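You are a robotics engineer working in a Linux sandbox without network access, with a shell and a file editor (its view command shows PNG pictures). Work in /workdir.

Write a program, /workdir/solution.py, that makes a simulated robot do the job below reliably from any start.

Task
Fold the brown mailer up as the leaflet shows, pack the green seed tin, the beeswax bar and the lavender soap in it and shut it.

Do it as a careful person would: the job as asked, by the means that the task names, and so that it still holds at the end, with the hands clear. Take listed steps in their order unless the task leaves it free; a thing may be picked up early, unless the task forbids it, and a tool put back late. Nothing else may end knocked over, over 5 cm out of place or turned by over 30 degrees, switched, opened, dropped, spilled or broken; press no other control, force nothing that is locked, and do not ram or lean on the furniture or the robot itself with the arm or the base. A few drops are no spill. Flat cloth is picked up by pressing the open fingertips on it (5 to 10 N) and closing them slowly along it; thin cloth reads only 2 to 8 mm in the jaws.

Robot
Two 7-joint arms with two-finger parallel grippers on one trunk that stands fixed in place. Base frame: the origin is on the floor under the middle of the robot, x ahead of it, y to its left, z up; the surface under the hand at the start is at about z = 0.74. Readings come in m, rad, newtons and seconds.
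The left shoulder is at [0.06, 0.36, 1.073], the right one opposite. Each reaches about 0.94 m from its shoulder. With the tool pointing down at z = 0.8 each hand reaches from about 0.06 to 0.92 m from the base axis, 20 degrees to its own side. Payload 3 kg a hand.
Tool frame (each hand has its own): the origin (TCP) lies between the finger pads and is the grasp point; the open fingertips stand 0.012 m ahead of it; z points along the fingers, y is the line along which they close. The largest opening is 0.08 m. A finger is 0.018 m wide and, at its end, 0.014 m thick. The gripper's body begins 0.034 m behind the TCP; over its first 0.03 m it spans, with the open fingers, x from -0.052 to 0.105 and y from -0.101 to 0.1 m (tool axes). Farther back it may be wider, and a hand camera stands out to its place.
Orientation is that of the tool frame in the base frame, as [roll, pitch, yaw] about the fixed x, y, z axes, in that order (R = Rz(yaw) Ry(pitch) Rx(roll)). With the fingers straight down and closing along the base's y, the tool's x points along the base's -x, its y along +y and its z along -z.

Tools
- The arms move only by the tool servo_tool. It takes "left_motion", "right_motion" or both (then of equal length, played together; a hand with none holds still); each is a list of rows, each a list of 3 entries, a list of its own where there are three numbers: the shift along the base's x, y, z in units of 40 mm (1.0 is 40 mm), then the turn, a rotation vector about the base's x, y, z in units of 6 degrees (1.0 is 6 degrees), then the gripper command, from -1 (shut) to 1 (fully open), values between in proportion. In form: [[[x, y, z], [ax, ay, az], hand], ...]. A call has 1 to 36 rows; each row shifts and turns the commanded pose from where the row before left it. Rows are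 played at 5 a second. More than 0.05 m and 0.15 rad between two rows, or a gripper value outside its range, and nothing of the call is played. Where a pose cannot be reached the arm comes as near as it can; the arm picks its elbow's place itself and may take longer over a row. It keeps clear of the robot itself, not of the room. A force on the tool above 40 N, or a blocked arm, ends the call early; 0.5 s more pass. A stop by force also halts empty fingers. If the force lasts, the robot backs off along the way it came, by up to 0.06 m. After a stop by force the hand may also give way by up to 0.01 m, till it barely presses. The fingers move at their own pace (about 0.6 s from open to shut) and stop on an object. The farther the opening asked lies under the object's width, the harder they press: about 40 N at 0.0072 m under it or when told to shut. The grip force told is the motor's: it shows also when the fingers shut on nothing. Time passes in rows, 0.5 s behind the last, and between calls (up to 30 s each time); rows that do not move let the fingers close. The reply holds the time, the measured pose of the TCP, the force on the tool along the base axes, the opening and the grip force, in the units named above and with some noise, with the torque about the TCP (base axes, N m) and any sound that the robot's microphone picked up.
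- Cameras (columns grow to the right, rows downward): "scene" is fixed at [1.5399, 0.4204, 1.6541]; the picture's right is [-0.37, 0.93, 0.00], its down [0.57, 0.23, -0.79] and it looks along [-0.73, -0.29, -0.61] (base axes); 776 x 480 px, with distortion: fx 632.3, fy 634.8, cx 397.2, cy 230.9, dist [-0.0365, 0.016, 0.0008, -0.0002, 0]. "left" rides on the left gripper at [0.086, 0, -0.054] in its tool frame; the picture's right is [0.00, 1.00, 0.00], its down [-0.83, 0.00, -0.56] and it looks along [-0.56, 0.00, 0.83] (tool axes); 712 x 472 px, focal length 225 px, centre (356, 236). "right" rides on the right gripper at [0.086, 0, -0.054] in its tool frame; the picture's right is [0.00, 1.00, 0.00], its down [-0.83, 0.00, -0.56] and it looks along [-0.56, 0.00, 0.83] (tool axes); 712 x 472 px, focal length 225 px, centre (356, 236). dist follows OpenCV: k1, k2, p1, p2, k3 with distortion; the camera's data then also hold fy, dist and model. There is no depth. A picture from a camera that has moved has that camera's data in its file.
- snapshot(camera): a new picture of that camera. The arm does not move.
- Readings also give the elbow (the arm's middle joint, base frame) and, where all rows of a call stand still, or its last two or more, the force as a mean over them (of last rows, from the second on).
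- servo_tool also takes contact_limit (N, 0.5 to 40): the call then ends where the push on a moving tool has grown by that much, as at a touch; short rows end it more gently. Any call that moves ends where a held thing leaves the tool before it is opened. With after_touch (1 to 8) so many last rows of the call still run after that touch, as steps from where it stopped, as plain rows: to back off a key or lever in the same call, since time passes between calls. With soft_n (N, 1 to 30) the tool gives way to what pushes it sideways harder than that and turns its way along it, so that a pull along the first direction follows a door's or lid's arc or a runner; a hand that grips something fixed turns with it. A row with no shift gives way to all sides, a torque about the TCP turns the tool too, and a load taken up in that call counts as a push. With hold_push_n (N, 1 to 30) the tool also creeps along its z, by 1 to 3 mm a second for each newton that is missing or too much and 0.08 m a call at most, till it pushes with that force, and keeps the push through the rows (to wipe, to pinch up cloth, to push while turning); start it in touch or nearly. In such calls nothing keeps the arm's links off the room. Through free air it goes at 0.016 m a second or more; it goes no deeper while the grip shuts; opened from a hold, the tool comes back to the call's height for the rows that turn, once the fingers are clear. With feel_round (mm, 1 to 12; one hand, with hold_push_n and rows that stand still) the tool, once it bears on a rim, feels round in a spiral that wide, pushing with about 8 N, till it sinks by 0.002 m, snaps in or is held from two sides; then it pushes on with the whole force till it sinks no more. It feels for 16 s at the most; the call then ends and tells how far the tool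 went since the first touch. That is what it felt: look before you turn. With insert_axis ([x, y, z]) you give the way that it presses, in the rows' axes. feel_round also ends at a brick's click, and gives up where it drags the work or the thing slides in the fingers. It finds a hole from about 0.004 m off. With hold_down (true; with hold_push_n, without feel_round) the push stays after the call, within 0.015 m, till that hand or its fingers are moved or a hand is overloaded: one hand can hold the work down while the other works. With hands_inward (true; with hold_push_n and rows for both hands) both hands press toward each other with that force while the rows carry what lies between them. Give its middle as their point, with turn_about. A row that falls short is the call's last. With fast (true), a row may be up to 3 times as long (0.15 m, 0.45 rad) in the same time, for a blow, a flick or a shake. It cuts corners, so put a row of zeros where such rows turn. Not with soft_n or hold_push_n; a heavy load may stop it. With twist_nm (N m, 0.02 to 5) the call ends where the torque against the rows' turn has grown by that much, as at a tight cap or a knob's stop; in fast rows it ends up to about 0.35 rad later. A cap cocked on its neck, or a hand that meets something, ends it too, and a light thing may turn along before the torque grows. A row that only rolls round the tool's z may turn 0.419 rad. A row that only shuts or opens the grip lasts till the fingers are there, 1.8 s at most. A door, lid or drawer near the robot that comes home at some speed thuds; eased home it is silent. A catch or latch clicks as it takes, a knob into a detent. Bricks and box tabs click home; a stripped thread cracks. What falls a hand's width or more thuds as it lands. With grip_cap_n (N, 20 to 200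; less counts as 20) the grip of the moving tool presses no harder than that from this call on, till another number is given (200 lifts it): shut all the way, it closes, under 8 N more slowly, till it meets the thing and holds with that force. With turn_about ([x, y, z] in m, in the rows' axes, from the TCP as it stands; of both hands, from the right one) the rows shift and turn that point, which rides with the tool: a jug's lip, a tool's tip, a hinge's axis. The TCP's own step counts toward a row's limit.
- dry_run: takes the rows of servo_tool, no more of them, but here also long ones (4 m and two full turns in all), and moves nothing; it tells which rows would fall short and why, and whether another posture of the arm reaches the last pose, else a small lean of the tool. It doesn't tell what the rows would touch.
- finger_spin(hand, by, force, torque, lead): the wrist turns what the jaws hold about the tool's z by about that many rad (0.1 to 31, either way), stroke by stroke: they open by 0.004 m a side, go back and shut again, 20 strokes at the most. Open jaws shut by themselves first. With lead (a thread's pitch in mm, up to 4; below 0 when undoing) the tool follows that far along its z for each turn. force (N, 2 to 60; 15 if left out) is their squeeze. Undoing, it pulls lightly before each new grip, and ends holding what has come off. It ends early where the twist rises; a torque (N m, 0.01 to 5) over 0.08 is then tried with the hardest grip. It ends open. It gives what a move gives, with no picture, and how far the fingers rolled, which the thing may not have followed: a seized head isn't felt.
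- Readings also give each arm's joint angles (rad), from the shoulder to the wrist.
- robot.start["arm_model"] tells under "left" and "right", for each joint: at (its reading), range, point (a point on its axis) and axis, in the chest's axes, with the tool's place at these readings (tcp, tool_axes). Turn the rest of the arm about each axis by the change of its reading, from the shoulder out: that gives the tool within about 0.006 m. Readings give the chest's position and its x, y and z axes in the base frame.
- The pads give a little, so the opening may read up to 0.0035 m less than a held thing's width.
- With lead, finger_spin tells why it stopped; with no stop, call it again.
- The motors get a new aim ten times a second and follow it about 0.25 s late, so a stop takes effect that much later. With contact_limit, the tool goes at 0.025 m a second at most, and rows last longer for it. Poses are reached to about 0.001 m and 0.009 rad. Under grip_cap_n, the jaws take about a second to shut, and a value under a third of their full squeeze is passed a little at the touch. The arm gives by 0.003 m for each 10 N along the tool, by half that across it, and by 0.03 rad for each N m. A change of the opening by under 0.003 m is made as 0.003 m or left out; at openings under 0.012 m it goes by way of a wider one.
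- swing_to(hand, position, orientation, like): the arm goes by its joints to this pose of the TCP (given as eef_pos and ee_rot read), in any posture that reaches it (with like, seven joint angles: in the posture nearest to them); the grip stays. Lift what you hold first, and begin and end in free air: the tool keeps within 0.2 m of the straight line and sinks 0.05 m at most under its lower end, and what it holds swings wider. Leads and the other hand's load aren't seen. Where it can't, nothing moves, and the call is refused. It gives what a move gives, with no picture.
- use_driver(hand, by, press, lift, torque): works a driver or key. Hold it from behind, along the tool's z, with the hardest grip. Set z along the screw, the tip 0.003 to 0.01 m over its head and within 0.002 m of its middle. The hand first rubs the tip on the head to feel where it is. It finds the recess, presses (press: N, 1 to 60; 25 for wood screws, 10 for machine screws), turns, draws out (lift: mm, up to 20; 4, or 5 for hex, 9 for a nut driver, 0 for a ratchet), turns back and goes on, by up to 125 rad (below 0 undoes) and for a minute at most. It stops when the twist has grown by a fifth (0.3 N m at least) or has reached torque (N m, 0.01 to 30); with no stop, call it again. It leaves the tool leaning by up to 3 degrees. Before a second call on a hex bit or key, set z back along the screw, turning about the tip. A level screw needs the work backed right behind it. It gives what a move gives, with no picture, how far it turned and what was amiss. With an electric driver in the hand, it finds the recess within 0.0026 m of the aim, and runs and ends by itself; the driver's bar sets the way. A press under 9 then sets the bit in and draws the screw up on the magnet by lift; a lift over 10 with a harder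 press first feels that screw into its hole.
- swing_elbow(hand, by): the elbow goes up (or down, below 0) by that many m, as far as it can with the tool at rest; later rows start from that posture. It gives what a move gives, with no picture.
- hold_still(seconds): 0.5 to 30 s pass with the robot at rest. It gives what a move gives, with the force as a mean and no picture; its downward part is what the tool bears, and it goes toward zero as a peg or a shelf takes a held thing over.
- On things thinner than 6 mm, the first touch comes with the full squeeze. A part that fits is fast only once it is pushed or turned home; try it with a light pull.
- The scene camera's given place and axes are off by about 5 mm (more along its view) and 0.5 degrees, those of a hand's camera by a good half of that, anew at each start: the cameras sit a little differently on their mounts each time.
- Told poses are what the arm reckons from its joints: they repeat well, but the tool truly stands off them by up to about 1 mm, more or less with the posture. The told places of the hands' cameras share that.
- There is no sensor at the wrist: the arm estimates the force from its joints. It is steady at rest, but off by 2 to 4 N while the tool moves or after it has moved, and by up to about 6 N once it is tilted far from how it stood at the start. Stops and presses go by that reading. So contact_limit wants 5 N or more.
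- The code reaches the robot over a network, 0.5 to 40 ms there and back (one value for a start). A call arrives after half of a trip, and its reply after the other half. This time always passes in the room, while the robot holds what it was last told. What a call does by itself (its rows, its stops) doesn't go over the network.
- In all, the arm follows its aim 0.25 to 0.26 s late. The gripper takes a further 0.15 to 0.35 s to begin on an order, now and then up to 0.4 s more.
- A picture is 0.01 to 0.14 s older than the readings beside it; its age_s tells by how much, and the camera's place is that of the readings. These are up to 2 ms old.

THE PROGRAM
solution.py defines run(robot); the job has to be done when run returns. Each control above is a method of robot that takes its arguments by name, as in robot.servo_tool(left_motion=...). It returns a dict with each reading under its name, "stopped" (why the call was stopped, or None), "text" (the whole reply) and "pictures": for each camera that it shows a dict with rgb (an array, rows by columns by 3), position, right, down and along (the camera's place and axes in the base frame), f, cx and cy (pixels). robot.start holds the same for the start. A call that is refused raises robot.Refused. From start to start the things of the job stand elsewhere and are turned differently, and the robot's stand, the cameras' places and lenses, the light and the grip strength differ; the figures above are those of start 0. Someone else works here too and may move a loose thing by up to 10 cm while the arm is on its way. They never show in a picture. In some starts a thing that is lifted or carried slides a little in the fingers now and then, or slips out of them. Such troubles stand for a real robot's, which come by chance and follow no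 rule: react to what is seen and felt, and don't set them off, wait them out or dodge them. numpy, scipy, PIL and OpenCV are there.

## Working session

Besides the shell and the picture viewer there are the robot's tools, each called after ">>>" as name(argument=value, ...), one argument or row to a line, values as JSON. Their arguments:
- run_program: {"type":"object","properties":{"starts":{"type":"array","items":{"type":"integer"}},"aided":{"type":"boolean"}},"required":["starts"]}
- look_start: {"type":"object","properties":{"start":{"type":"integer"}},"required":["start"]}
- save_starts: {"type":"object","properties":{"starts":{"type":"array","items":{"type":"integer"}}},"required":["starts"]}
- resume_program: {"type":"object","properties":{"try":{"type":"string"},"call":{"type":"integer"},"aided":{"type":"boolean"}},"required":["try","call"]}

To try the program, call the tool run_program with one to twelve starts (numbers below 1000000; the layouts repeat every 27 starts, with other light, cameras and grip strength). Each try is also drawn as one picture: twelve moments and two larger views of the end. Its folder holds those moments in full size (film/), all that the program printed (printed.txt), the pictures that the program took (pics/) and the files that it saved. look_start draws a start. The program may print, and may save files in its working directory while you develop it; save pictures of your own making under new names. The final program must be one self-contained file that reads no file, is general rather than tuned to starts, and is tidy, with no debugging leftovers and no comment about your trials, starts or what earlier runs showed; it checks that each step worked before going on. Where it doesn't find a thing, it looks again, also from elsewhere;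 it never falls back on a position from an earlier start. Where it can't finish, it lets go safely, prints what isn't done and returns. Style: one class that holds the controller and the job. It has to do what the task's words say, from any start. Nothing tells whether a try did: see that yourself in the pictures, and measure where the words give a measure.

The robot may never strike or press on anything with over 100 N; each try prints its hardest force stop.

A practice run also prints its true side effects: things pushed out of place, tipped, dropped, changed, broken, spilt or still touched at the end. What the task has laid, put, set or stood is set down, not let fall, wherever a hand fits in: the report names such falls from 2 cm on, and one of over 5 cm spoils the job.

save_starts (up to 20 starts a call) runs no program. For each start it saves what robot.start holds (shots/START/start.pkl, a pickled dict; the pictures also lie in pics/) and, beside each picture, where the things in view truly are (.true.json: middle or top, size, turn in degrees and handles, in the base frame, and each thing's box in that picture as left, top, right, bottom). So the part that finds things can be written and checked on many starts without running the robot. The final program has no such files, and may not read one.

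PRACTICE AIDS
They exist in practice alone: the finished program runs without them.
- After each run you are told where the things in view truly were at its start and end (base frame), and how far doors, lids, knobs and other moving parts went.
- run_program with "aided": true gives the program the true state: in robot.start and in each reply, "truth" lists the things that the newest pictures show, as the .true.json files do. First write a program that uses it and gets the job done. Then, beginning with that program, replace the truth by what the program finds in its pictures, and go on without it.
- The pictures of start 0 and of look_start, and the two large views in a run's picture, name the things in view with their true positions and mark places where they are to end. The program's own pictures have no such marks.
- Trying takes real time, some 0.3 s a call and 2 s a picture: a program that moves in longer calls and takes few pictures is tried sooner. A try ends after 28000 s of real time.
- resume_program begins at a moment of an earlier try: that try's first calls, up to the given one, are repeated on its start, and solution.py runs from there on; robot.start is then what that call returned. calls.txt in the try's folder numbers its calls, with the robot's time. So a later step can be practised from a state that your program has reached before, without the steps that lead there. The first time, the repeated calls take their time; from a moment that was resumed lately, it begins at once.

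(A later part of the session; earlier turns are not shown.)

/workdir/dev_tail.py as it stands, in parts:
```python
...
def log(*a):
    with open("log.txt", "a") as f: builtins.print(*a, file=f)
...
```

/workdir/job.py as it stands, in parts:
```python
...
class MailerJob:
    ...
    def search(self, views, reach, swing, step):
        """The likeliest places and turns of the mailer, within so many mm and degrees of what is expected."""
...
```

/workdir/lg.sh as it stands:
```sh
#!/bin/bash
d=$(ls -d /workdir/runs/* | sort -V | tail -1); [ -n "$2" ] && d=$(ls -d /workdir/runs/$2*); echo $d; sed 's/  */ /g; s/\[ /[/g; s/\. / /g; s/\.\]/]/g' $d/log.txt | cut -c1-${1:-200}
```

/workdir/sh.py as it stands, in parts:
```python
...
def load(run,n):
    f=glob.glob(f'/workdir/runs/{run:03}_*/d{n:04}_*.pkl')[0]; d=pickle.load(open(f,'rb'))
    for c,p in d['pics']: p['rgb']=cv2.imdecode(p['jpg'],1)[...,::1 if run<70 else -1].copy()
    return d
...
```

```bash
cd /workdir && ./lg.sh 190 073_start14 | sed -n '2,50p'; ./lg.sh 200 073_start7 | awk '/== step 3/,0' | head -48
```

```text
== step 0 finding the things at call 0
 1 1s survey:1697 l [645 258.5 330 ] e[-0.5 0.1 0 ] F[0.4 0.7 -2.3] g80.0 | r [511.6 -269 330.2] e[0.3 0.2 0.2] F[0.7 0.5 -1.4] g80.0 x=621 y=-43 yaw=172 
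 5 5s look_from:907<survey:1707 l [217.9 -121.3 329.7] e[0.5 -0.3 -0.3] F[0.8 -2.6 -1.3] g80.0 | r [158.6 253.8 329.9] e[0.7 -0.6 -0.1] F[0.7 -0.8 -1.2] g80.0 
 9 8s look_from:907<survey:1707 l [-11.6 -157.6 330.6] e[-0 -0.4 0.6] F[0.5 -0.1 0.3] g80.0 | r [-70 217.8 330.9] e[1 -0.3 0.9] F[2.2 0 0.2] g80.0 
 CALIB [-1.2 -0.8 7.7 0.1 0.1 0.2] [-0.4 0.2 0.5 -0.1 0.1 0 ] [0.9 1.7 3.7 -0.2 -0.1 0.4] err [0.8 -0.1 0.1] scores [100.8 73.3 106.1 101.4 87.1 101 100.5 88.1 104.2]
 12 SEEK green seed tin [871.9 73.1 0 ] 51 ERR [0.9 1.1 0 ] -1 t0
 12 SEEK lavender soap [347.2 -61.4 0 ] 73 ERR [0.2 -0.4 0 ] -0 t0
 12 SEEK beeswax bar [894 -76.5 0 ] 81 ERR [1 0.5 0 ] 0 t0
 PLAN (array([560 , -42.9, 0 ]), np.int64(0)) from [622.2 -42.9 171.9] leaflet (array([644., -306., 0]), 174) err [-1.8 -1.2 -873 ]
-- finding the things: x=621 y=-43 yaw=172 est [622.2 -42.9 171.9 0 0 0 0 0 0 0 0 0 0 0 0 0 0 0 0 ]
== ok finding the things tries 1 real 34s
== step 1 making room at call 12
 13 18s travel:520<park:547<pick:998 l [156.3 -374 315.3] e F[-2.5 -1.6 2.1] g80.0 
 14 22s travel:520<pick:999<clear_table:1039 r [270 57.4 76.3] e F[1.6 0 -0.7] g80.0 
 15 23s travel:528<pick:999<clear_table:1039 r [269 56.6 76.6] e[-0.6 -0.6 0.2] F[1.4 0.4 0 ] g61.9 
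 16 GOOD lavender soap [348.3 -60.3 0 ] 73 moved 1.8 ERR [1.3 0.7 0 ] 0 t0
 17 24s pick:1002<clear_table:1039 r [268.3 55.8 30.5] e[-0.4 -0.2 0.1] F[1 -1.1 1.1] g61.9 
 18 GOOD lavender soap [348.3 -60.4 0 ] 73 moved 0.2 ERR [1.3 0.6 0 ] 0 t0
 19 26s pick:1003<clear_table:1039 r [268 55.6 6.2] e[-0.6 -0.4 -0.2] F[2.1 0.9 1.9] g61.9 
 20 GOOD lavender soap [348.3 -60 0 ] 73 moved 0.4 ERR [1.3 1 0 ] 0 t0
 21 28s grip:447<pick:1005<clear_table:1039 r [268 55.7 6.3] e[-0.6 -0.3 -0.1] F[2 0.4 1.7] g39.3 
 22 28s pick:1006<clear_table:1039 r [268.2 55.8 18.1] e[-0.4 -0.3 -0.3] F[1 2 -1.3] g39.3 
 23 32s clear_table:1046 r [322.1 77.4 16.2] e[-0.4 -0.1 -0.2] F[1.3 -0.3 0.9] g39.3 
 24 33s set_down:1026<clear_table:1047 r [322.7 77.4 6.3] e[0.3 -0.1 2.3] F[0.8 -1.4 2.8] g39.3 STOP stopped in row 4 (right hand): the force on the tool changed by as much as was asked; the
 25 34s grip:447<set_down:1027<clear_table:1047 r [322.8 77.5 6.3] e[0.1 0.1 0 ] F[0.9 -1.3 3 ] g55.5 
 26 36s rise:444<set_down:1028<clear_table:1047 r [322.2 77.3 66.1] e[-0.5 -0.1 -0.2] F[2.1 0.3 0.8] g55.5 
 27 GOOD lavender soap [292.4 -74.5 0 ] 73 moved 0.7 ERR [1.4 0.5 0 ] -0 t0
 28 40s travel:520<park:547<pick:998 r [58 318.4 314.4] e F[2.7 -1.5 1.9] g55.5 
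 29 43s travel:520<pick:999<clear_table:1039 l [-234.2 -148.4 79.7] e F[1.2 -0.4 0.4] g80.0 
 30 GOOD green seed tin [869.8 74.3 0 ] 51 moved 2.6 ERR [-1.2 2.3 0 ] -1 t0
 31 45s pick:1002<clear_table:1039 l [-231.5 -148.9 33 ] e[-0 0.4 -0.4] F[0.7 -1.4 2.4] g80.0 
 34 SEEK green seed tin [922.5 10.2 0 ] 56 ERR [-7.5 12.2 0 ] 2 t0
 34 GOOD green seed tin [922.5 10.2 0 ] 56 moved 85.6 ERR [-7.5 12.2 0 ] 2 t0
 35 46s rise:444<pick:1012<clear_table:1039 l [-231.2 -149.2 102.7] e[0.2 0.2 -0.7] F[-0.3 -1.6 -0.2] g80.0 
 38 SEEK green seed tin [929.5 0.8 0 ] 53 ERR [-0.5 2.8 0 ] -1 t0
 38 GOOD green seed tin [929.5 0.8 0 ] 53 moved 13.4 ERR [-0.5 2.8 0 ] -1 t0
 39 49s travel:519<pick:999<clear_table:1039 l [-231.2 -149.1 142.2] e[0.3 0.3 -1.2] F[-0.5 -1.4 1.4] g80.0 
40 REFUSED swing_to it found no way there; nothing moved travel:520<pick:999<clear_table:1039
 41 51s travel:520<travel:533<pick:999 r [137.8 461 400 ] e F[1.4 0 -1.1] g55.5 
42 REFUSED swing_to it found no way there; nothing moved travel:520<travel:534<pick:999
TROUBLE RuntimeError('no free way for the left hand') travel:532<travel:534<pick:999<clear_table:1039
-- making room: x=621 y=-43 yaw=172 est [622.2 -42.9 171.9 0 0 0 0 0 0 0 0 0 0 0 0 0 0 0 0 ]
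 43 52s recover:1719<recover:1854 l [-230.9 -148.9 143.1] e[0 -0.1 -0.2] F[0.7 -0.7 1.9] g80.0 | r [137.7 461 400.1] e[-0.1 -0 0.1] F[1.4 -0.1 -1.1] g55.5 
 44 54s grip:447<let_go:473<recover:1726 l [-229.6 -148.7 143.2] e[1.3 0.1 -0.1] F[1.3 -0.3 1 ] g80.0 
 45 56s let_go:474<recover:1726<recover:1854 l [-184.6 -176.1 202.1] e[0.1 -0.2 -0.7] F[-0.3 -0.9 -1 ] g80.0 
 46 58s grip:447<let_go:475<recover:1726 l [-184.1 -176 202.4] e[0.6 -0.1 -0.4] F[0.7 -1.1 0.6] g0.0 
 47 61s rise:444<recover:1730<recover:1854 l [-184.1 -175.9 332.2] e[0.6 -0 -0.6] F[-0.1 -1.6 1 ] g0.0 
 48 62s travel:520<park:547<recover:1731 r [72.5 211.9 314.9] e F[0.2 1.5 -0.6] g55.5 
 49 66s travel:520<park:547<recover:1731 l [129.5 -183.3 314.5] e F[-0.7 -1.1 -0.6] g0.0 
== step 3 raising the front wall at call 152
 153 219s travel:520<pin:1343<fold_front:1356 l [-24.8 11.9 91.1] e F[-1.3 1.3 -0.8] g0.0 
 156 LOOK look:903<pin:1344<fold_front:1356 1s [230, -44] moved [-0.2 0.2 -0 ] ERR [-0.4 -0.8 -0.3] 
 157 222s pin:1345<fold_front:1356 l [-24.8 12 10.4] e[0.2 -0 -0.6] F[-1.2 -0 0.1] g0.0 
 158 223s press:459<pin:1346<fold_front:1356 l [-25 12.5 5.9] e[0 0.5 7.7] F[-6.3 0.6 22 ] g0.0 
 159 224s press:459<pin:1346<fold_front:1356 l [-25 12.5 5.9] e[0 0.5 7.7] F[-6.3 0.4 21.7] g0.0 
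 160 227s travel:520<fold_front:1358 r [29.6 -129.7 60.8] e F[1.5 -0.2 -3.2] g0.0 
 163 LOOK look:903<fold_front:1359 1s [152, 33] moved [-0.1 -1 -0 ] ERR [-0.4 -1.8 0.1] 
 164 229s fold_front:1360 r [29.7 -129.5 0.6] e[-0.3 0.1 -0.2] F[-1.5 -0.5 -1.8] g0.0 
 165 234s fold_front:1361 r [29.8 -112 26.3] e[-0.2 -0.2 0.6] F[1.3 0.2 -3.4] g0.0 
 166 237s wait:450<fold_front:1362 l [-24.7 13.5 5.9] e[0.3 0.5 7.7] F[-5.9 0.4 21.6] g0.0 | r [30 -112.1 26.2] e[-0 -0.3 0.5] F[1.3 0.2 -3.4] g0.0 
 167 240s fold_front:1363 r [29.4 -132.6 51.9] e[-0.6 0.1 -0.5] F[1.8 0.4 -4 ] g0.0 
 168 243s travel:520<fold_front:1369 r [30 -131.8 52 ] e F[1.6 -0.5 -4.4] g0.0 
 169 244s fold_front:1370 r [29.9 -131.2 2.5] e[-0.1 0.3 0.6] F[0.1 1 -1.1] g0.0 
 170 252s fold_front:1371 r [29 -27.5 28.7] e[-1 0.7 0 ] F[1 -1.1 -2.3] g0.0 
 171 258s wait:450<fold_front:1372 l [-24.5 13.5 5.9] e[0.5 0.5 7.7] F[-4.3 1.4 21.6] g0.0 | r [29.1 -27.6 28.7] e[-0.9 0.6 0 ] F[1.1 -1 -2.2] g0.0 
 172 261s fold_front:1373 r [29.5 -106.6 74.3] e[-0.5 0.3 -0.4] F[0.9 0.3 -3.1] g0.0 
 173 263s lift_off:466<fold_front:1375 l [-25.8 13.6 79.6] e[-0.8 0.7 -0.4] F[-1.3 -0.9 -1.8] g0.0 
 174 266s travel:520<park:547<fold_front:1376 l [-65.6 197.7 314.7] e F[-0.7 1.5 -2.2] g0.0 
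 175 268s travel:520<park:547<fold_front:1376 r [-54.6 -201.9 314.8] e F[0.3 1.4 -4.4] g0.0 
 178 LOOK look:903<fold_front:1377 1s [299, 299, -62] moved [0.4 0.7 0.1] ERR [-0.2 -1.1 0.1] 
-- raising the front wall: x=557 y=173 yaw=-2 est [556.6 171.5 -1.6 0.2 -0.4 -0 -0.5 0.7 -0.9 -0.4 0.8 0.3 0.3 0.8 -0 0.3 0.4 -1 0.8]
 179 272s travel:520<pin:1343<fold_front:1356 l [-25 12 90.7] e F[0.5 1.1 -1.1] g0.0 
 182 LOOK look:903<pin:1344<fold_front:1356 1s [232, -40] moved [-0.1 0.3 -0 ] ERR [-0.3 -0.8 0.1] 
 183 274s pin:1345<fold_front:1356 l [-24.9 11.7 11 ] e[0.1 -0.3 0 ] F[-0.4 -0.3 -0.1] g0.0 
 184 275s press:459<pin:1346<fold_front:1356 l [-24.9 12.5 5.7] e[0.1 0.5 7.5] F[-7.5 1 19.4] g0.0 
 185 276s press:459<pin:1346<fold_front:1356 l [-24.9 12.5 5.7] e[0.1 0.5 7.5] F[-7.2 0.7 18.8] g0.0 
 186 279s travel:520<fold_front:1358 r [29.4 -129.9 61 ] e F[1.6 0.8 -2.2] g0.0 
 189 LOOK look:903<fold_front:1359 1s [154, -26] moved [-0.1 -0.8 -0.1] ERR [-0.6 -1.7 -0 ] 
 190 282s fold_front:1360 r [30.2 -129.3 1.1] e[0.2 0.2 0.3] F[0.8 -0.2 -3.1] g0.0 
 191 286s fold_front:1361 r [30.1 -111.5 26 ] e[0.1 0.4 0.3] F[1.4 -0.3 -3.2] g0.0 
 192 289s wait:450<fold_front:1362 l [-24.5 13.5 5.7] e[0.4 0.6 7.5] F[-6.8 1 19.1] g0.0 | r [30.3 -111.5 25.7] e[0.3 0.4 -0 ] F[1.4 0.1 -3.3] g0.0 
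 193 292s fold_front:1363 r [30.7 -132 52.2] e[0.7 0.7 -0.2] F[1.9 1.3 -2.2] g0.0 
 194 295s travel:520<fold_front:1369 r [30.5 -131.6 52.5] e F[0.7 -0.7 -4.3] g0.0 
 195 297s fold_front:1370 r [29.5 -131.2 1.7] e[-0.5 0.3 -0.2] F[0.4 0 -2 ] g0.0 
 196 304s fold_front:1371 r [29.6 -28.1 28.9] e[-0.4 0.1 0.2] F[0.9 -0.6 -2.1] g0.0 
 197 310s wait:450<fold_front:1372 l [-24.3 13.5 5.7] e[0.6 0.6 7.5] F[-6.1 0.7 19 ] g0.0 | r [29.5 -28.2 28.8] e[-0.5 0 0.1] F[1 -0.6 -2.2] g0.0 
 198 313s fold_front:1373 r [29 -107.1 74.1] e[-1 -0.2 -0.5] F[1.8 1 -3.8] g0.0 
 199 315s lift_off:466<fold_front:1375 l [-25.1 13.3 80.4] e[-0.2 0.5 0.4] F[0.3 -1.1 -1.7] g0.0 
 200 318s travel:520<park:547<fold_front:1376 l [-65.9 198 314.8] e F[0.8 -0.6 -1.1] g0.0 
 201 320s travel:520<park:547<fold_front:1376 r [-54.2 -201.7 315.2] e F[1.2 2 -4.3] g0.0 
 204 LOOK look:903<fold_front:1377 1s [301, 301, -65] moved [0.7 1 0.2] ERR [-0.3 -1.5 -0.2] 
-- raising the front wall: x=557 y=173 est [557.1 171.9 -1.5 -0 -0.4 0.1 -0.6 0.8 -0.6 -0.5 1 0.2 0.2 1 0.2 0.3 0.6 -1.3 1.1]
 205 324s travel:520<pin:1343<fold_front:1356 l [-25.1 12.2 91.4] e F[-1 0.8 -1.9] g0.0 
 208 LOOK look:903<pin:1344<fold_front:1356 1s [232, -37] moved [-0.2 0 -0 ] ERR [-0.4 -1.4 -0.2] 
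 209 326s pin:1345<fold_front:1356 l [-25 12 11] e[-0 -0 -0] F[-1.1 -1.1 0.1] g0.0 
 210 328s press:459<pin:1346<fold_front:1356 l [-24.9 11.7 5.9] e[0.1 -0.3 7.7] F[-7.6 -0.6 24.5] g0.0 
 211 328s press:459<pin:1346<fold_front:1356 l [-24.9 11.7 5.9] e[0.1 -0.3 7.7] F[-7.7 -0.7 24.4] g0.0 
```

```bash
cd /workdir; for s in 6 11 25 4 15; do echo S$s; ./lg.sh 170 073_start$s | awk '/== step 3/,/== step 4/' | grep "fold_front:13\(59\|6[0-3]\)\|^--"| cut -c1-200; done
```

```text
S6
 163 LOOK look:903<fold_front:1359 1s [131, 131, -38] moved [1.6 -0.7 -0 ] ERR [0.3 -0.1 0.3] 
 164 223s fold_front:1360 r [29.9 -129.7 1.6] e[-0.1 -0.2 0.8] F[0.2 -0.5 0.4] g0.0 
 165 227s fold_front:1361 r [30.3 -116.4 23.9] e[0.3 -4.5 -1.8] F[1.5 -8 -2.6] g0.0 fw=22 
 166 231s wait:450<fold_front:1362 l [-27.1 12.5 6.4] e[-0.6 -0.1 8.2] F[-5.8 2.8 20.8] g0.0 | r [30.5 -116 25 ] e[0.5 -4.1 -0.7] F[2.6 -7.8 -1.8] g0.0 
 167 234s fold_front:1363 r [30 -132.7 52.9] e[-0 -0 0.5] F[-0.6 0.4 1.2] g0.0 fw=8 
-- raising the front wall: fw=77 x=557 y=39 est [555.8 38.6 0.5 77 0.3 -0.6 -0.2 -0.1 -0.7 0.2 0.6 -0.9 -0.5 -0.6 0.1 0.7 0.3 -1.6 1.8]
S11
 186 LOOK look:903<fold_front:1359 1s [140, -28] moved [-0.5 -1.1 -0.1] ERR [0.1 -0.3 -0.1] 
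 187 246s fold_front:1360 r [29.4 -129.6 0.5] e[-0.6 -0.1 -0.3] F[0.8 -0.3 1.1] g0.0 
 188 250s fold_front:1361 r [29.9 -111.9 25.7] e[-0.1 0 -0 ] F[0.2 -0.3 1.7] g0.0 
 189 253s wait:450<fold_front:1362 l [-23.7 14.3 5.4] e[0.7 1.2 7.4] F[-2.9 3.1 21.6] g0.0 | r [29.9 -111.8 25.8] e[-0.1 0.1 0.1] F[0.5 -0.1 1.7] g0.0 
 190 256s fold_front:1363 r [30.4 -132.1 51.9] e[0.4 0.6 -0.5] F[-0.5 -0.1 0.7] g0.0 
-- raising the front wall: x=569 y=140 yaw=2 est [569.7 140.9 -357.5 2.2 1.6 -2 0.4 0.6 0.1 1.3 0.2 -0.9 -0.2 0.6 -0 1.4 -0.6 -1.4 1.8]
 212 LOOK look:903<fold_front:1359 1s [144, 144] moved [0.2 -1.3 -0.1] ERR [0.4 -0.1 0.1] 
 213 298s fold_front:1360 r [30 -129.4 1.6] e[-0 0.1 0.8] F[0 0 1.3] g0.0 
 214 303s fold_front:1361 l [-25.4 12.9 6 ] e[-0.2 -0.3 7.9] F[0.1 1.9 0.9] g0.0 | r [31.9 -116.5 23.1] e[1.9 -4.6 -2.6] F[-0.4 0.9 1.6] g0.0 fw=4 y=142 STOP stopped in r
 215 304s fold_front:1361 l [-25.2 12.7 5.5] e[0 -0.6 7.4] F[-5.1 0.9 21.9] g0.0 
 216 305s fold_front:1361 r [29.4 -112.5 26.6] e[-0.6 -0.6 0.9] F[1.2 -0.8 1.1] g0.0 
 217 308s wait:450<fold_front:1362 l [-25.1 12.7 5.5] e[0.1 -0.6 7.4] F[-5 0.5 21.8] g0.0 | r [29.5 -112.7 26.5] e[-0.5 -0.8 0.8] F[1.3 -0.8 1.1] g0.0 
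 218 311s fold_front:1363 r [29.6 -132.7 53.2] e[-0.4 0 0.8] F[-0.2 0.4 1.6] g0.0 
-- raising the front wall: fw=5 x=569 y=143 yaw=3 est [570.1 143.2 -356.9 5.5 1.1 -1.5 0.3 0.9 -0.6 1.1 0.2 -1.2 -0 0.7 0.2 1.1 -0.3 -1.4 0.9]
 240 LOOK look:903<fold_front:1359 1s [151, -26] moved [-0.1 -0.6 -0.1] ERR [0.2 -0.1 0.1] 
 241 352s fold_front:1360 r [30.2 -129.1 0.6] e[0.2 0.4 -0.2] F[0.1 0.1 1.6] g0.0 
 242 357s fold_front:1361 r [31.1 -114.7 23 ] e[1.1 -2.8 -2.7] F[0 -5.3 -2.1] g0.0 fw=28 
 243 360s wait:450<fold_front:1362 l [-23.9 13.2 5.6] e[0.9 0.6 7.4] F[-1.8 6.1 16.8] g0.0 | r [31.2 -114.4 23.4] e[1.2 -2.5 -2.3] F[0.1 -5.1 -1.6] g0.0 
 244 363s fold_front:1363 r [29.8 -131.6 51.6] e[-0.2 1.1 -0.8] F[-0.3 0.4 1.3] g0.0 fw=12 
-- raising the front wall: fw=78 x=570 y=145 yaw=4 est [570.7 145.6 -355.5 77.5 1.2 -1.5 -0.2 0 -0.3 1.3 0.1 -1.6 -0.8 -0.5 0 1 -0.1 -1.4 0.6]
S25
 172 LOOK look:903<fold_front:1359 1s [139, -51] moved [0.5 -0.1 -0.1] ERR [-0.3 -0.2 0.1] 
 173 217s fold_front:1360 r [31 -128.7 1.3] e[1 0.8 0.5] F[-0.3 0.5 1.5] g0.0 
 174 221s fold_front:1361 r [32.4 -115.3 24.1] e[2.4 -3.4 -1.6] F[1.8 -7.2 -0.4] g0.0 fw=23 
 175 225s wait:450<fold_front:1362 l [-24.3 13.2 5.5] e[1.2 1.1 7.3] F[-4.8 2.5 21.6] g0.0 | r [32.5 -115.2 24.1] e[2.5 -3.3 -1.6] F[1.8 -7 -0.1] g0.0 
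 176 228s fold_front:1363 r [30.9 -131.6 51.7] e[0.9 1.1 -0.7] F[-1.5 0.5 1.3] g0.0 fw=8 
-- raising the front wall: fw=9 x=570 y=220 yaw=2 est [569.4 219.8 1.9 8.3 -0.3 0 -0.4 0.2 -0.9 -0.7 0.7 0.5 0.7 0.2 1.1 0.3 0.3 -0.9 1.6]
-- raising the front wall: fw=77 x=571 y=223 yaw=4 est [570.6 222.9 3.6 76.6 0.1 -0.5 -0.1 0.4 -0.6 0.3 -0.3 -0.5 0.7 0 0.6 0.9 -0.1 -1.6 1.4]
S4
 112 LOOK look:903<fold_front:1359 1s [140, 140] moved [0.6 -1.1 -0.2] ERR [0.8 -0.3 -0.1] 
 113 149s fold_front:1360 r [29.5 -130 1 ] e[-0.5 -0.5 0.2] F[-0 -1.1 -0.8] g0.0 
 114 154s fold_front:1361 r [30.6 -115.5 24.4] e[0.6 -3.6 -1.3] F[2.8 -7.1 -2.3] g0.0 fw=23 
 115 157s wait:450<fold_front:1362 l [-24.9 13.4 5.7] e[0.9 0.5 7.5] F[-5.4 3.7 19.7] g0.0 | r [30.7 -115.3 24.8] e[0.7 -3.4 -0.9] F[2.8 -6.7 -1.9] g0.0 
 116 160s fold_front:1363 r [28.8 -132.4 52.1] e[-1.2 0.3 -0.3] F[0.1 0 -0.7] g0.0 fw=8 
-- raising the front wall: fw=77 x=658 y=82 yaw=-2 est [658.1 83.1 -2.1 76.6 0.2 0.4 -1.4 1.2 -0 0.7 -0.6 -0.8 0.2 -1.4 -0.3 0.3 0.5 -1 0.6]
S15
 109 LOOK look:903<fold_front:1359 2s [144, 144, -32] moved [-0.2 -0.8 0 ] ERR [-1.5 -0.9 0.2] 
 110 151s fold_front:1360 r [29.4 -129.6 1.4] e[-0.6 -0.1 0.6] F[-1.1 -0.7 0.5] g0.0 
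 111 155s fold_front:1361 r [30.9 -115.6 24.7] e[0.9 -3.7 -1 ] F[0.6 -7.8 -2.1] g0.0 fw=23 
 112 159s wait:450<fold_front:1362 l [-23.8 14.1 5.5] e[1 1.2 7.3] F[-4.1 2.7 17.8] g0.0 | r [30.9 -115.4 25.1] e[0.9 -3.5 -0.6] F[0.4 -7.7 -1.6] g0.0 
 113 162s fold_front:1363 r [29.6 -132.7 52.5] e[-0.4 0 0.1] F[0.7 -0.8 -0.4] g0.0 fw=8 
-- raising the front wall: fw=11 x=569 y=127 yaw=4 est [568.2 126.8 4.1 11.9 0 -0.1 -0.4 -0 -1.2 0.3 0.5 -0.1 0.4 0.1 -0.2 0.7 0.5 -0.7 1.1]
-- raising the front wall: fw=78 x=570 y=129 yaw=5 est [569 129.2 5 77.6 0.2 -0.5 0.1 -0.3 -0.6 0.9 -0.1 -1.2 0.1 -0.8 -0 0.8 -0.1 -1.5 1.2]
```

```bash
cd /workdir && ./lg.sh 200 073_start15 | awk '/== step 4/,/== step 5/' | cut -c1-210 | head -50
```

```text
== step 4 creasing the back wall at call 144
 145 231s travel:520<take_hold:1200<settle:1235 r [-0.1 -67.6 107.7] e F[-0.2 -0.9 0.5] g0.0 
 146 232s travel:528<take_hold:1200<settle:1235 r [-0.1 -68.1 107 ] e[-0.1 -0.2 -0.3] F[-0.3 -0.2 0.5] g36.0 
 149 LOOK look:903<take_hold:1201<settle:1235 1s [300, -38] moved [0.1 -0.4 0 ] ERR [-0.7 -0.3 0 ] 
 150 234s take_hold:1202<settle:1235<crease_back:1386 r [0.2 -68 71.8] e[0.2 -0 -0.5] F[-0 -0.3 0.3] g36.0 
 151 236s take_hold:1203<settle:1235<crease_back:1386 r [0.1 -61.3 38.1] e[0.1 -0.7 0.1] F[-0.1 -0.9 1.3] g36.0 
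 152 237s grip:447<take_hold:1205<settle:1235 r [0.2 -61.4 38.3] e[0.2 -0.7 0.3] F[-0.4 -0.4 1.3] g2.8 
 153 239s settle:1240<crease_back:1386 r [7.3 -121.2 38.5] e[0.6 -0.1 0.5] F[0.3 -1 0.7] g2.8 x=582 y=68 
 154 241s grip:447<let_go:473<settle:1246 r [-0.7 -61 37.8] e[-0.1 -0.5 -0.2] F[-0.3 -0.8 -0.4] g29.7 
 155 242s let_go:474<settle:1246<crease_back:1386 r [-0.5 -71.2 87.2] e[0.1 -0.3 0.3] F[-0.4 -0.8 0.2] g29.7 
 156 244s grip:447<let_go:475<settle:1246 r [-0.5 -71.2 87.2] e[0.1 -0.3 0.3] F[-0.5 -0.7 0.3] g0.0 
 157 247s travel:520<park:547<settle:1247 r [-79.4 -193.8 315 ] e F[0.5 -1.1 -1 ] g0.0 
 158 248s travel:520<park:547<settle:1247 l [-43.6 204.6 314.6] e F[0.2 0.6 -0.5] g0.0 
 161 LOOK look:903<settle:1248<crease_back:1386 1s [333, -74] moved [-0.3 -1.1 0 ] ERR [-0.8 -0.1 0.1] 
 162 252s travel:520<pin:1343<crease_back:1387 l [-65.7 83.7 91.2] e F[0.5 -0.2 -1.4] g0.0 
 165 LOOK look:903<pin:1344<crease_back:1387 1s [278, 81] moved [-0.1 0.3 0 ] ERR [-0.9 0.2 0.1] 
 166 256s pin:1345<crease_back:1387 l [-63.9 84.1 10.8] e[1.1 0.1 -0.2] F[-0.7 -0.8 -0.4] g0.0 
 167 257s press:459<pin:1346<crease_back:1387 l [-63.9 84.5 5.5] e[1.1 0.5 6.9] F[-5.8 0.2 19.1] g0.0 
 168 258s press:459<pin:1346<crease_back:1387 l [-63.9 84.5 5.5] e[1.1 0.5 6.9] F[-5.6 -0.2 18.5] g0.0 
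 169 261s travel:520<take_hold:1200<crease_back:1388 r [59.4 -56 105.3] e F[-0.9 -1.7 0.9] g0.0 
 170 262s travel:528<take_hold:1200<crease_back:1388 r [60.2 -56.9 105.6] e[0.2 -0.5 0.3] F[-0.6 -1 0.9] g36.0 
 173 LOOK look:903<take_hold:1201<crease_back:1388 1s [192, 191, -23] moved [0.3 -0.5 0.1] ERR [-0.8 -0.3 0.4] 
 174 264s take_hold:1202<crease_back:1388 r [59.6 -56.6 70.4] e[-0.4 -0.3 0.1] F[-0.3 -1 1.2] g36.0 
 175 266s take_hold:1203<crease_back:1388 r [60.3 -54 35.5] e[0.3 -0.1 0.1] F[-0.9 -0.5 1.3] g36.0 
 176 267s grip:447<take_hold:1205<crease_back:1388 r [60.7 -54 36.5] e[0.7 -0.1 1.1] F[0 0.4 1.9] g2.4 fw=86 
 177 273s crease_back:1389 r [61.5 63.9 139.3] e[1.5 -1.9 1.5] F[1.9 -4.6 -0.6] g2.4 fw=3 bw=94 x=578 y=123 tilt=94 
 178 284s wait:450<crease_back:1391 l [-63.6 85.3 5.5] e[1.5 0.6 6.9] F[-3.8 0.9 18.3] g0.0 | r [61.4 63.8 139.3] e[1.4 -2 1.5] F[1.7 -3.7 -0.1] g2.4 
 179 287s crease_back:1392 r [61.2 -13.3 115.6] e[1.2 0.2 1.2] F[1.9 0.3 1.3] g2.4 fw=43 bw=49 x=581 y=86 tilt=50 
 180 288s lift_off:466<crease_back:1395 l [-64.2 85 34.1] e[0.9 0.3 -0.9] F[-0.8 -0.6 -2.1] g0.0 
 181 290s crease_back:1396 l [-64.6 300.5 89.5] e[0.4 0.5 -0.5] F[0.4 -1.3 -1.5] g0.0 
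 182 294s crease_back:1397 r [60.5 -53.9 36.4] e[0.5 -0.1 1 ] F[-0.5 0 2.3] g2.4 fw=86 bw=47 y=68 tilt=0 
 183 295s grip:447<let_go:473<crease_back:1398 r [60.8 -54.3 35.7] e[0.8 -0.4 0.3] F[-0.2 -0.8 1.9] g39.5 y=86 
 184 296s let_go:474<crease_back:1398 r [60.8 -57.9 85.2] e[0.8 -0.5 -0.1] F[-0.1 0.7 0.3] g39.5 fw=57 y=76 tilt=29 
 185 299s grip:447<let_go:475<crease_back:1398 r [60.9 -57.9 85.5] e[0.9 -0.5 0.2] F[0.2 -0.7 0.6] g2.8 x=583 y=59 
 186 302s let_go:478<crease_back:1398 r [61.3 -54.6 36.3] e[1.3 -0.7 0.9] F[-0 -0.3 2.6] g2.8 fw=85 y=69 tilt=0 
 187 303s grip:447<let_go:473<crease_back:1398 r [61.3 -54.2 35.5] e[1.3 -0.3 0.1] F[-0.1 -0.7 1 ] g39.5 fw=39 y=77 tilt=9 
 188 305s let_go:474<crease_back:1398 r [61.1 -58.2 85.5] e[1.1 -0.8 0.2] F[-0.7 -0.3 -0.2] g39.5 tilt=0 
 189 307s grip:447<let_go:475<crease_back:1398 r [61.1 -58.2 85.6] e[1.1 -0.8 0.3] F[-0.7 -0.3 -0.1] g0.0 
 190 310s travel:520<park:547<crease_back:1400 l [-42.8 204.6 315.6] e F[-0.2 0.1 -1.7] g0.0 
 191 312s travel:520<park:547<crease_back:1400 r [-79.8 -193.8 314.8] e F[0.6 -1 1.1] g0.0 
 194 LOOK look:903<crease_back:1401 2s [281, -55] moved [0.5 7.8 0.4] fw=38 bw=46 ERR [-0.1 -0.3 -0 ] 
-- creasing the back wall: fw=38 bw=47 x=582 y=76 yaw=6 est [581.9 75.7 5.7 37.7 46.1 1 0.2 0.6 -1.1 -0.1 1.3 -0.3 -0.2 -0.1 -0.7 -0.1 1 -1 1 ]
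== ok creasing the back wall tries 1 real 135s
== step 5 standing both walls up at call 194
```

View /workdir/runs/073_start15/film.png

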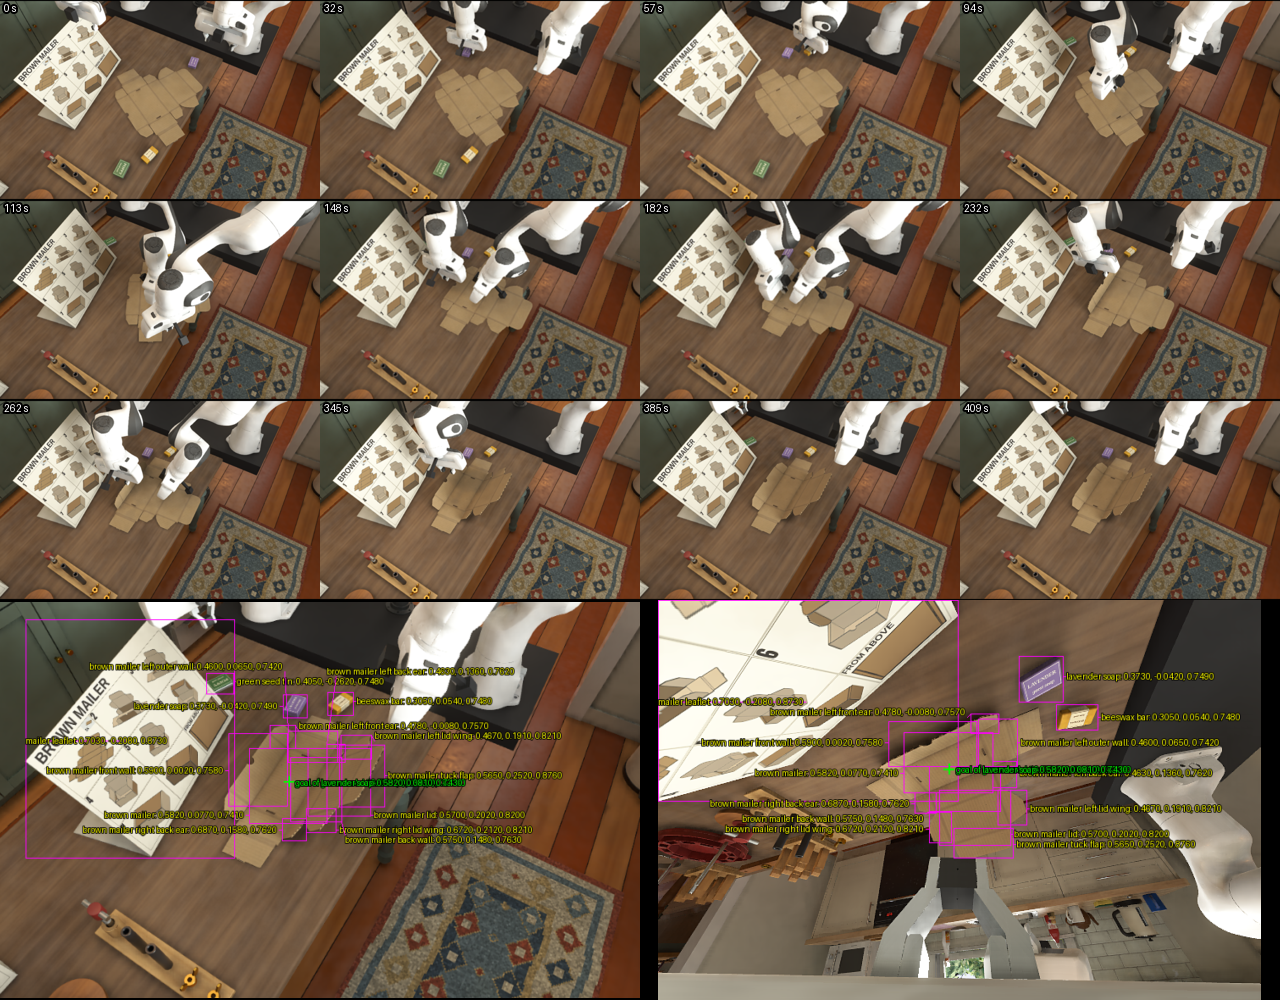

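```bash
cd /workdir && python3 - <<'EOF'
import glob,pickle,re
for s in (15,):
    last=None
    for f in sorted(glob.glob(f'runs/073_start{s}/d*.pkl')):
        d=pickle.load(open(f,'rb')); l=d['T'].get('mailer leaflet'); v=(l['centre'],l['yaw'])
        if v!=last: print(f,d['where'],v); last=v
for run in sorted(glob.glob('runs/07[13]_start*')):
    L=open(run+'/log.txt').read().split('\n'); out=[]
    for i,l in enumerate(L):
        m=re.search(r'grip:\d+<take_hold:\d+<(\w+):\d+ (\w).* g([\d.]+)(.*)',l)
        if m: out.append(f"{m[1][:9]}:{m[3]}")
        m=re.search(r's let_go:\d+<(\w+)',l)
        m=re.search(r'grip:\d+<let_go:\d+<(\w+):\d+.* g([\d.]+)',l)
        if m and 1.2<float(m[2])<8: out.append('CLING')
    print(run[5:],' '.join(out))
EOF
./lg.sh 200 073_start6 | awk '/== step 4/,/== step 5/' | grep -v "travel\|pin:\|press:" | cut -c1-190 | sed -n '4,75p'
```

```text
runs/073_start15/d0016_good.pkl look_at_good:1851<pick:1000<clear_table:1039 ([0.7, -0.194, 0.873], -171.0)
runs/073_start15/d0058_good.pkl look_at_good:1851<clear_table:1049 ([0.703, -0.208, 0.873], -167.0)
071_start11 
071_start14 crease_ba:2.7 settle:2.9 fold_ears:2.9 fold_ears:2.9 roll_side:2.9 roll_side:2.9 fold_wing:9.3 fold_wing:9.5 fold_tuck:9.5 fold_tuck:2.9 settle:2.9
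071_start24 crease_ba:2.8 settle:2.8 fold_ears:2.8 fold_ears:2.8 roll_side:2.8 settle:2.8 roll_side:2.8 fold_wing:9.6 fold_wing:9.6 fold_tuck:9.6 fold_tuck:2.8 settle:2.8
071_start25 
071_start4 
071_start6 crease_ba:2.7 settle:2.7 fold_ears:3.0 fold_ears:3.0 roll_side:3.0 roll_side:3.0 roll_side:3.0 fold_wing:9.5 fold_wing:9.5 fold_wing:9.5 fold_wing:9.5
073_start11 settle:2.7 crease_ba:2.9 settle:2.7 fold_ears:2.9 fold_ears:2.9 roll_side:2.9 roll_side:2.9 fold_wing:9.7 fold_wing:9.7 fold_tuck:9.7 fold_tuck:2.7 settle:2.7
073_start12 
073_start14 
073_start15 settle:2.8 crease_ba:2.4 CLING settle:0.0 settle:0.0 settle:0.0 settle:0.0
073_start25 settle:2.6 crease_ba:2.4 CLING CLING settle:0.0 settle:0.0 settle:0.0 settle:0.0
073_start4 settle:2.6 crease_ba:2.9 settle:0.0 settle:0.0 settle:0.0 settle:0.0
073_start6 crease_ba:2.7 CLING CLING CLING CLING CLING CLING CLING CLING CLING CLING CLING CLING CLING CLING CLING CLING settle:2.7 fold_ears:3.0 fold_ears:3.0 roll_side:3.0 roll_side:3.0 fold_wing:9.5 fold_wing:9.5 fold_tuck:9.5 settle:2.7
073_start7 
 196 289s take_hold:1203<crease_back:1388 r [59.5 -54.8 35.5] e[-0.5 -0.9 0.1] F[-0.4 -1.2 0.8] g36.1 
 197 290s grip:447<take_hold:1205<crease_back:1388 r [60.3 -53.6 36 ] e[0.3 0.2 0.6] F[0.9 1 1 ] g2.7 fw=86 
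 198 296s crease_back:1389 r [61 62.8 138.6] e[1 -3 0.8] F[4.2 -4.5 -0.3] g2.3 fw=4 bw=93 y=94 tilt=93 
 199 307s wait:450<crease_back:1391 l [-66 83.6 6.2] e[-0.1 -0.8 7.7] F[-4.7 0.8 22.2] g0.0 | r [61.1 63.1 138.6] e[1.1 -2.7 0.8] F[4.6 -3.9 -0.7] g2.7 yaw=1 
 200 310s crease_back:1392 r [59.9 -13.9 114.8] e[-0.1 -0.4 0.4] F[1.9 0.2 0.8] g2.3 fw=43 bw=49 y=57 tilt=49 
 201 311s lift_off:466<crease_back:1395 l [-66.1 84.1 35 ] e[-0.2 -0.2 0 ] F[-1.5 -0.7 0.9] g0.0 
 202 313s crease_back:1396 l [-65.9 299.6 89.6] e[-0.9 -0.4 -0.4] F[-1 -0.9 -0.6] g0.0 
 203 317s crease_back:1397 r [59.3 -53.9 36 ] e[-0.7 -0.1 0.6] F[0.6 0.7 3.1] g2.3 fw=87 bw=47 y=38 tilt=0 
 204 318s grip:447<let_go:473<crease_back:1398 r [59.5 -54 35.3] e[-0.5 -0.1 -0.1] F[0.4 -0.3 1.2] g40.3 y=56 
 205 319s let_go:474<crease_back:1398 r [59.7 -58.2 85.5] e[-0.3 -0.9 0.2] F[1.1 -0.1 2 ] g40.3 fw=59 y=45 tilt=29 
 206 322s grip:447<let_go:475<crease_back:1398 r [60.1 -57.8 85.4] e[0.1 -0.5 0.1] F[-0.5 -1.2 1.8] g2.7 y=28 
 207 325s let_go:478<crease_back:1398 r [59.6 -54.6 36.1] e[-0.4 -0.7 0.7] F[-1 -2 3.1] g2.7 fw=87 y=38 tilt=0 
 208 326s grip:447<let_go:473<crease_back:1398 r [59.5 -54.7 35.2] e[-0.5 -0.8 -0.2] F[-0.4 -1.7 0.6] g39.5 y=56 
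 209 328s let_go:474<crease_back:1398 r [59.8 -58.2 85.9] e[-0.2 -0.8 0.6] F[1.1 -0.2 0.3] g39.5 fw=58 y=45 tilt=30 
 210 331s grip:447<let_go:475<crease_back:1398 r [59.3 -58.1 85.9] e[-0.7 -0.7 0.6] F[1.9 0.9 0.5] g2.7 y=28 
 211 333s let_go:478<crease_back:1398 r [60.1 -54.7 36.3] e[0.1 -0.8 0.9] F[-0.1 -0.6 1.2] g2.7 fw=86 y=38 tilt=0 
 212 334s grip:447<let_go:473<crease_back:1398 r [60.1 -54.7 35.8] e[0.1 -0.8 0.4] F[0.5 -0.9 0.7] g39.5 y=56 
 213 336s let_go:474<crease_back:1398 r [60.2 -58.2 85.9] e[0.2 -0.9 0.6] F[1 -0.6 -0.5] g39.5 fw=59 y=44 tilt=30 
 214 339s grip:447<let_go:475<crease_back:1398 r [60 -58.4 85.8] e[0 -1 0.5] F[0.9 -1.5 1.5] g2.7 y=28 
 215 342s let_go:478<crease_back:1398 r [60 -54.3 36.9] e[0 -0.4 1.5] F[-0.2 -0.6 1 ] g2.7 fw=86 y=38 tilt=1 
 216 343s grip:447<let_go:473<crease_back:1398 r [60 -54.4 36.7] e[0 -0.5 1.3] F[0.4 -1.4 1.1] g39.5 y=56 
 217 344s let_go:474<crease_back:1398 r [59.8 -58.2 86.2] e[-0.2 -0.8 0.9] F[0.5 -1 0.5] g39.5 fw=58 y=45 tilt=30 
 218 348s grip:447<let_go:475<crease_back:1398 r [59.9 -57.9 86.4] e[-0.1 -0.5 1.1] F[0.3 0.1 0.5] g2.7 y=28 
 219 350s let_go:478<crease_back:1398 r [59.9 -54.6 36.7] e[-0.1 -0.7 1.3] F[0.2 -1.4 1.4] g2.7 fw=86 y=38 tilt=0 
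TROUBLE RuntimeError('the card clings to the right hand') let_go:479<crease_back:1398
-- creasing the back wall: fw=86 bw=46 x=557 y=38 est [557 39 0.5 76.7 -0.3 1 -1.4 -0.7 1.1 -0.7 1.9 0.7 -2 -1.9 -0.2 -0.6 1.2 -0.4 0.5]
 220 351s recover:1719<recover:1854 l [-67 299.3 89.8] e[-0.9 -0.4 0 ] F[-1.5 -0.7 0.1] g0.0 | r [59.2 -55 38 ] e[-0.7 -0.4 1.3] F[1.4 0.2 1.4] g2.7 
 221 351s grip:447<let_go:473<recover:1726 l [-67 299.3 89.8] e[-0.9 -0.4 0 ] F[-1.5 -0.7 0.1] g0.0 
 222 354s let_go:474<recover:1726<recover:1854 l [-66.4 329.3 164.4] e[-0.4 -0.4 0.4] F[-1.6 -1.4 -0.1] g0.0 
 223 354s grip:447<let_go:475<recover:1726 l [-66.3 329.3 164.1] e[-0.4 -0.4 0.1] F[-1.7 -1.2 -0.3] g0.0 
 224 355s grip:447<let_go:473<recover:1726 r [59.2 -55.1 38.3] e[-0.7 -0.4 1.6] F[0.8 -1.2 1.4] g18.6 y=45 tilt=2 
 225 358s let_go:474<recover:1726<recover:1854 r [59.7 -61.9 117.4] e[-0.4 -1.2 0.9] F[0.7 -0.4 -0.2] g18.6 fw=41 y=18 tilt=49 
 226 360s grip:447<let_go:475<recover:1726 r [59.7 -61.6 117.3] e[-0.4 -0.8 0.8] F[0.5 -0.1 0.6] g2.7 fw=36 bw=49 y=13 
 227 364s let_go:478<recover:1726<recover:1854 r [59.9 -55.6 38.3] e[0.1 -1 1.6] F[0.6 -0.3 1.7] g2.7 fw=85 bw=46 y=37 tilt=1 
 228 365s grip:447<let_go:473<recover:1726 r [60 -55.5 38.1] e[0.1 -0.9 1.4] F[1.3 -0.2 0.8] g18.6 y=45 
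 229 367s let_go:474<recover:1726<recover:1854 r [59.9 -62.1 117.2] e[-0.2 -1.3 0.7] F[1.2 -0.9 0.1] g18.6 fw=41 y=17 tilt=49 
 230 369s grip:447<let_go:475<recover:1726 r [59.3 -61.4 117.2] e[-0.8 -0.7 0.7] F[1.4 -0.7 0.6] g2.7 fw=36 bw=49 y=13 
 231 373s let_go:478<recover:1726<recover:1854 r [59.7 -55.8 37.7] e[-0.1 -1.2 1 ] F[1.4 -0 1.4] g2.7 fw=85 bw=46 y=37 tilt=1 
 232 374s grip:447<let_go:473<recover:1726 r [59.8 -55.8 38.2] e[-0.1 -1.2 1.5] F[1.7 -0.3 1.3] g18.6 y=44 
 233 376s let_go:474<recover:1726<recover:1854 r [59.5 -62.6 117.4] e[-0.6 -1.8 0.9] F[0.6 1.1 -1.3] g18.6 fw=41 y=17 tilt=49 
 234 378s grip:447<let_go:475<recover:1726 r [59.8 -62.3 118 ] e[-0.3 -1.5 1.5] F[1 -1.1 0.6] g2.7 fw=36 bw=49 y=12 
 235 382s let_go:478<recover:1726<recover:1854 r [58.9 -55.8 37.9] e[-1 -1.2 1.2] F[0.5 -0.6 0.7] g2.7 fw=85 bw=46 y=37 tilt=1 
 236 383s grip:447<let_go:473<recover:1726 r [59 -55.7 38.3] e[-0.9 -1.1 1.6] F[0.2 0.1 0.5] g18.6 y=45 
 237 385s let_go:474<recover:1726<recover:1854 r [59.2 -62.5 117.4] e[-0.9 -1.7 0.9] F[0.7 -0.1 0.2] g18.6 fw=41 y=17 tilt=49 
 238 387s grip:447<let_go:475<recover:1726 r [59.9 -62.3 117.3] e[-0.2 -1.6 0.8] F[0.1 0.1 0.7] g2.7 fw=37 bw=49 y=12 
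 239 391s let_go:478<recover:1726<recover:1854 r [59.5 -56.4 37.8] e[-0.4 -1.7 1.1] F[0.6 -0.3 1.1] g2.7 fw=85 bw=46 y=37 tilt=1 
TROUBLE in recover RuntimeError('the card clings to the right hand') let_go:479<recover:1726
 240 392s recover:1719<recover:1854 l [-66.3 329.3 164.1] e[0 0 0.1] F[-1.4 -1.3 0.5] g0.0 | r [59.3 -57.4 39.1] e[-0.2 -1.1 1.3] F[0 0.5 0.4] g2.7 
 241 392s grip:447<let_go:473<recover:1726 l [-66.3 329.3 164 ] e[0 0 0] F[-1.3 -1.2 0.6] g0.0 
 242 395s let_go:474<recover:1726<recover:1854 l [-66.3 358.5 238 ] e[-0.3 -0.8 -0.2] F[-2.5 -1.2 -1 ] g0.0 y=35 
 243 395s grip:447<let_go:475<recover:1726 l [-66.4 358.8 238.1] e[-0.4 -0.5 -0.1] F[-2.7 -0.9 -0.6] g0.0 
 244 396s grip:447<let_go:473<recover:1726 r [59.4 -57.5 39.4] e[-0.1 -1.2 1.6] F[0 0 0.7] g18.6 y=43 
 245 398s let_go:474<recover:1726<recover:1854 r [59.2 -64.6 119.2] e[-0.4 -1.8 1.7] F[0.6 -0.7 -0.8] g18.6 fw=41 y=15 tilt=49 
 246 401s grip:447<let_go:475<recover:1726 r [59.4 -64.4 118.4] e[-0.2 -1.6 0.9] F[-0.2 0 -0.2] g2.7 fw=36 bw=48 y=10 
 247 404s let_go:478<recover:1726<recover:1854 r [58.5 -57.7 38.6] e[-1 -1.3 0.8] F[-0.8 -0.2 0.6] g2.7 fw=84 bw=46 x=555 y=35 tilt=2 
 248 405s grip:447<let_go:473<recover:1726 r [59.6 -58.3 39.4] e[0.1 -2 1.5] F[0.4 -0.8 2.1] g18.6 x=557 y=43 
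 249 408s let_go:474<recover:1726<recover:1854 r [59.4 -64.9 118.3] e[-0.2 -2.1 0.8] F[0.8 -1.1 0.4] g18.6 fw=41 y=16 tilt=49 
 250 410s grip:447<let_go:475<recover:1726 r [59.3 -64 119.1] e[-0.3 -1.1 1.6] F[1.3 -1.6 0.6] g2.7 fw=36 bw=48 y=11 
 251 413s let_go:478<recover:1726<recover:1854 r [59.1 -58 38.9] e[-0.3 -1.6 1.1] F[1.4 -0 1.6] g2.7 fw=84 bw=46 y=35 tilt=2 
 252 415s grip:447<let_go:473<recover:1726 r [59.3 -57.9 39.3] e[-0.2 -1.5 1.4] F[0.6 -0.2 2.2] g18.6 y=43 
 253 417s let_go:474<recover:1726<recover:1854 r [59.1 -65 118.5] e[-0.5 -2.2 1 ] F[0.9 -0.8 -1 ] g18.6 fw=41 y=15 tilt=49 
 254 419s grip:447<let_go:475<recover:1726 r [58.6 -64.2 119 ] e[-0.9 -1.4 1.5] F[-0.2 -0.6 0.1] g2.7 fw=36 bw=48 x=555 y=10 
 255 423s let_go:478<recover:1726<recover:1854 r [59.4 -58.8 39.3] e[-0 -2.4 1.5] F[1.3 0.3 1.1] g2.7 fw=84 bw=46 x=557 y=35 tilt=2 
 256 424s grip:447<let_go:473<recover:1726 r [59.7 -58.8 39.2] e[0.2 -2.4 1.4] F[1.2 0.2 0.5] g18.6 y=42 
 257 426s let_go:474<recover:1726<recover:1854 r [58.9 -64.9 118.3] e[-0.7 -2.1 0.8] F[0.3 -0.1 -0.9] g18.6 fw=41 y=15 tilt=49 
 258 428s grip:447<let_go:475<recover:1726 r [59.5 -64.5 119 ] e[-0.1 -1.7 1.5] F[0.3 -0.4 -0.6] g2.7 fw=36 bw=48 y=10 
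 259 431s let_go:478<recover:1726<recover:1854 r [59.1 -59 39.4] e[-0.3 -2.7 1.6] F[-0.7 -1 2 ] g2.7 fw=84 bw=46 y=34 tilt=2 
TROUBLE in recover RuntimeError('the card clings to the right hand') let_go:479<recover:1726
 260 432s recover:1719<recover:1854 l [-67.1 358.4 238.3] e[-0.7 -0.4 0.2] F[-1.5 -0.5 -1.1] g0.0 | r [59.3 -61.5 40.5] e[0.2 -2.5 1.1] F[-1.6 -0.5 1 ] g2.7 y=32 
 261 433s grip:447<let_go:473<recover:1726 r [58.9 -61.8 40.6] e[-0.2 -2.8 1.2] F[-0.6 -0.5 1.2] g18.6 y=39 
 262 435s let_go:474<recover:1726<recover:1854 r [58.9 -68.9 120.3] e[-0.4 -3.2 1.2] F[-0.9 0.2 -0.3] g18.6 fw=40 y=11 tilt=49 
 263 438s grip:447<let_go:475<recover:1726 r [58.8 -67.6 119.9] e[-0.5 -1.9 0.7] F[-0.4 -1.1 -0.2] g2.7 fw=36 bw=48 y=7 
```

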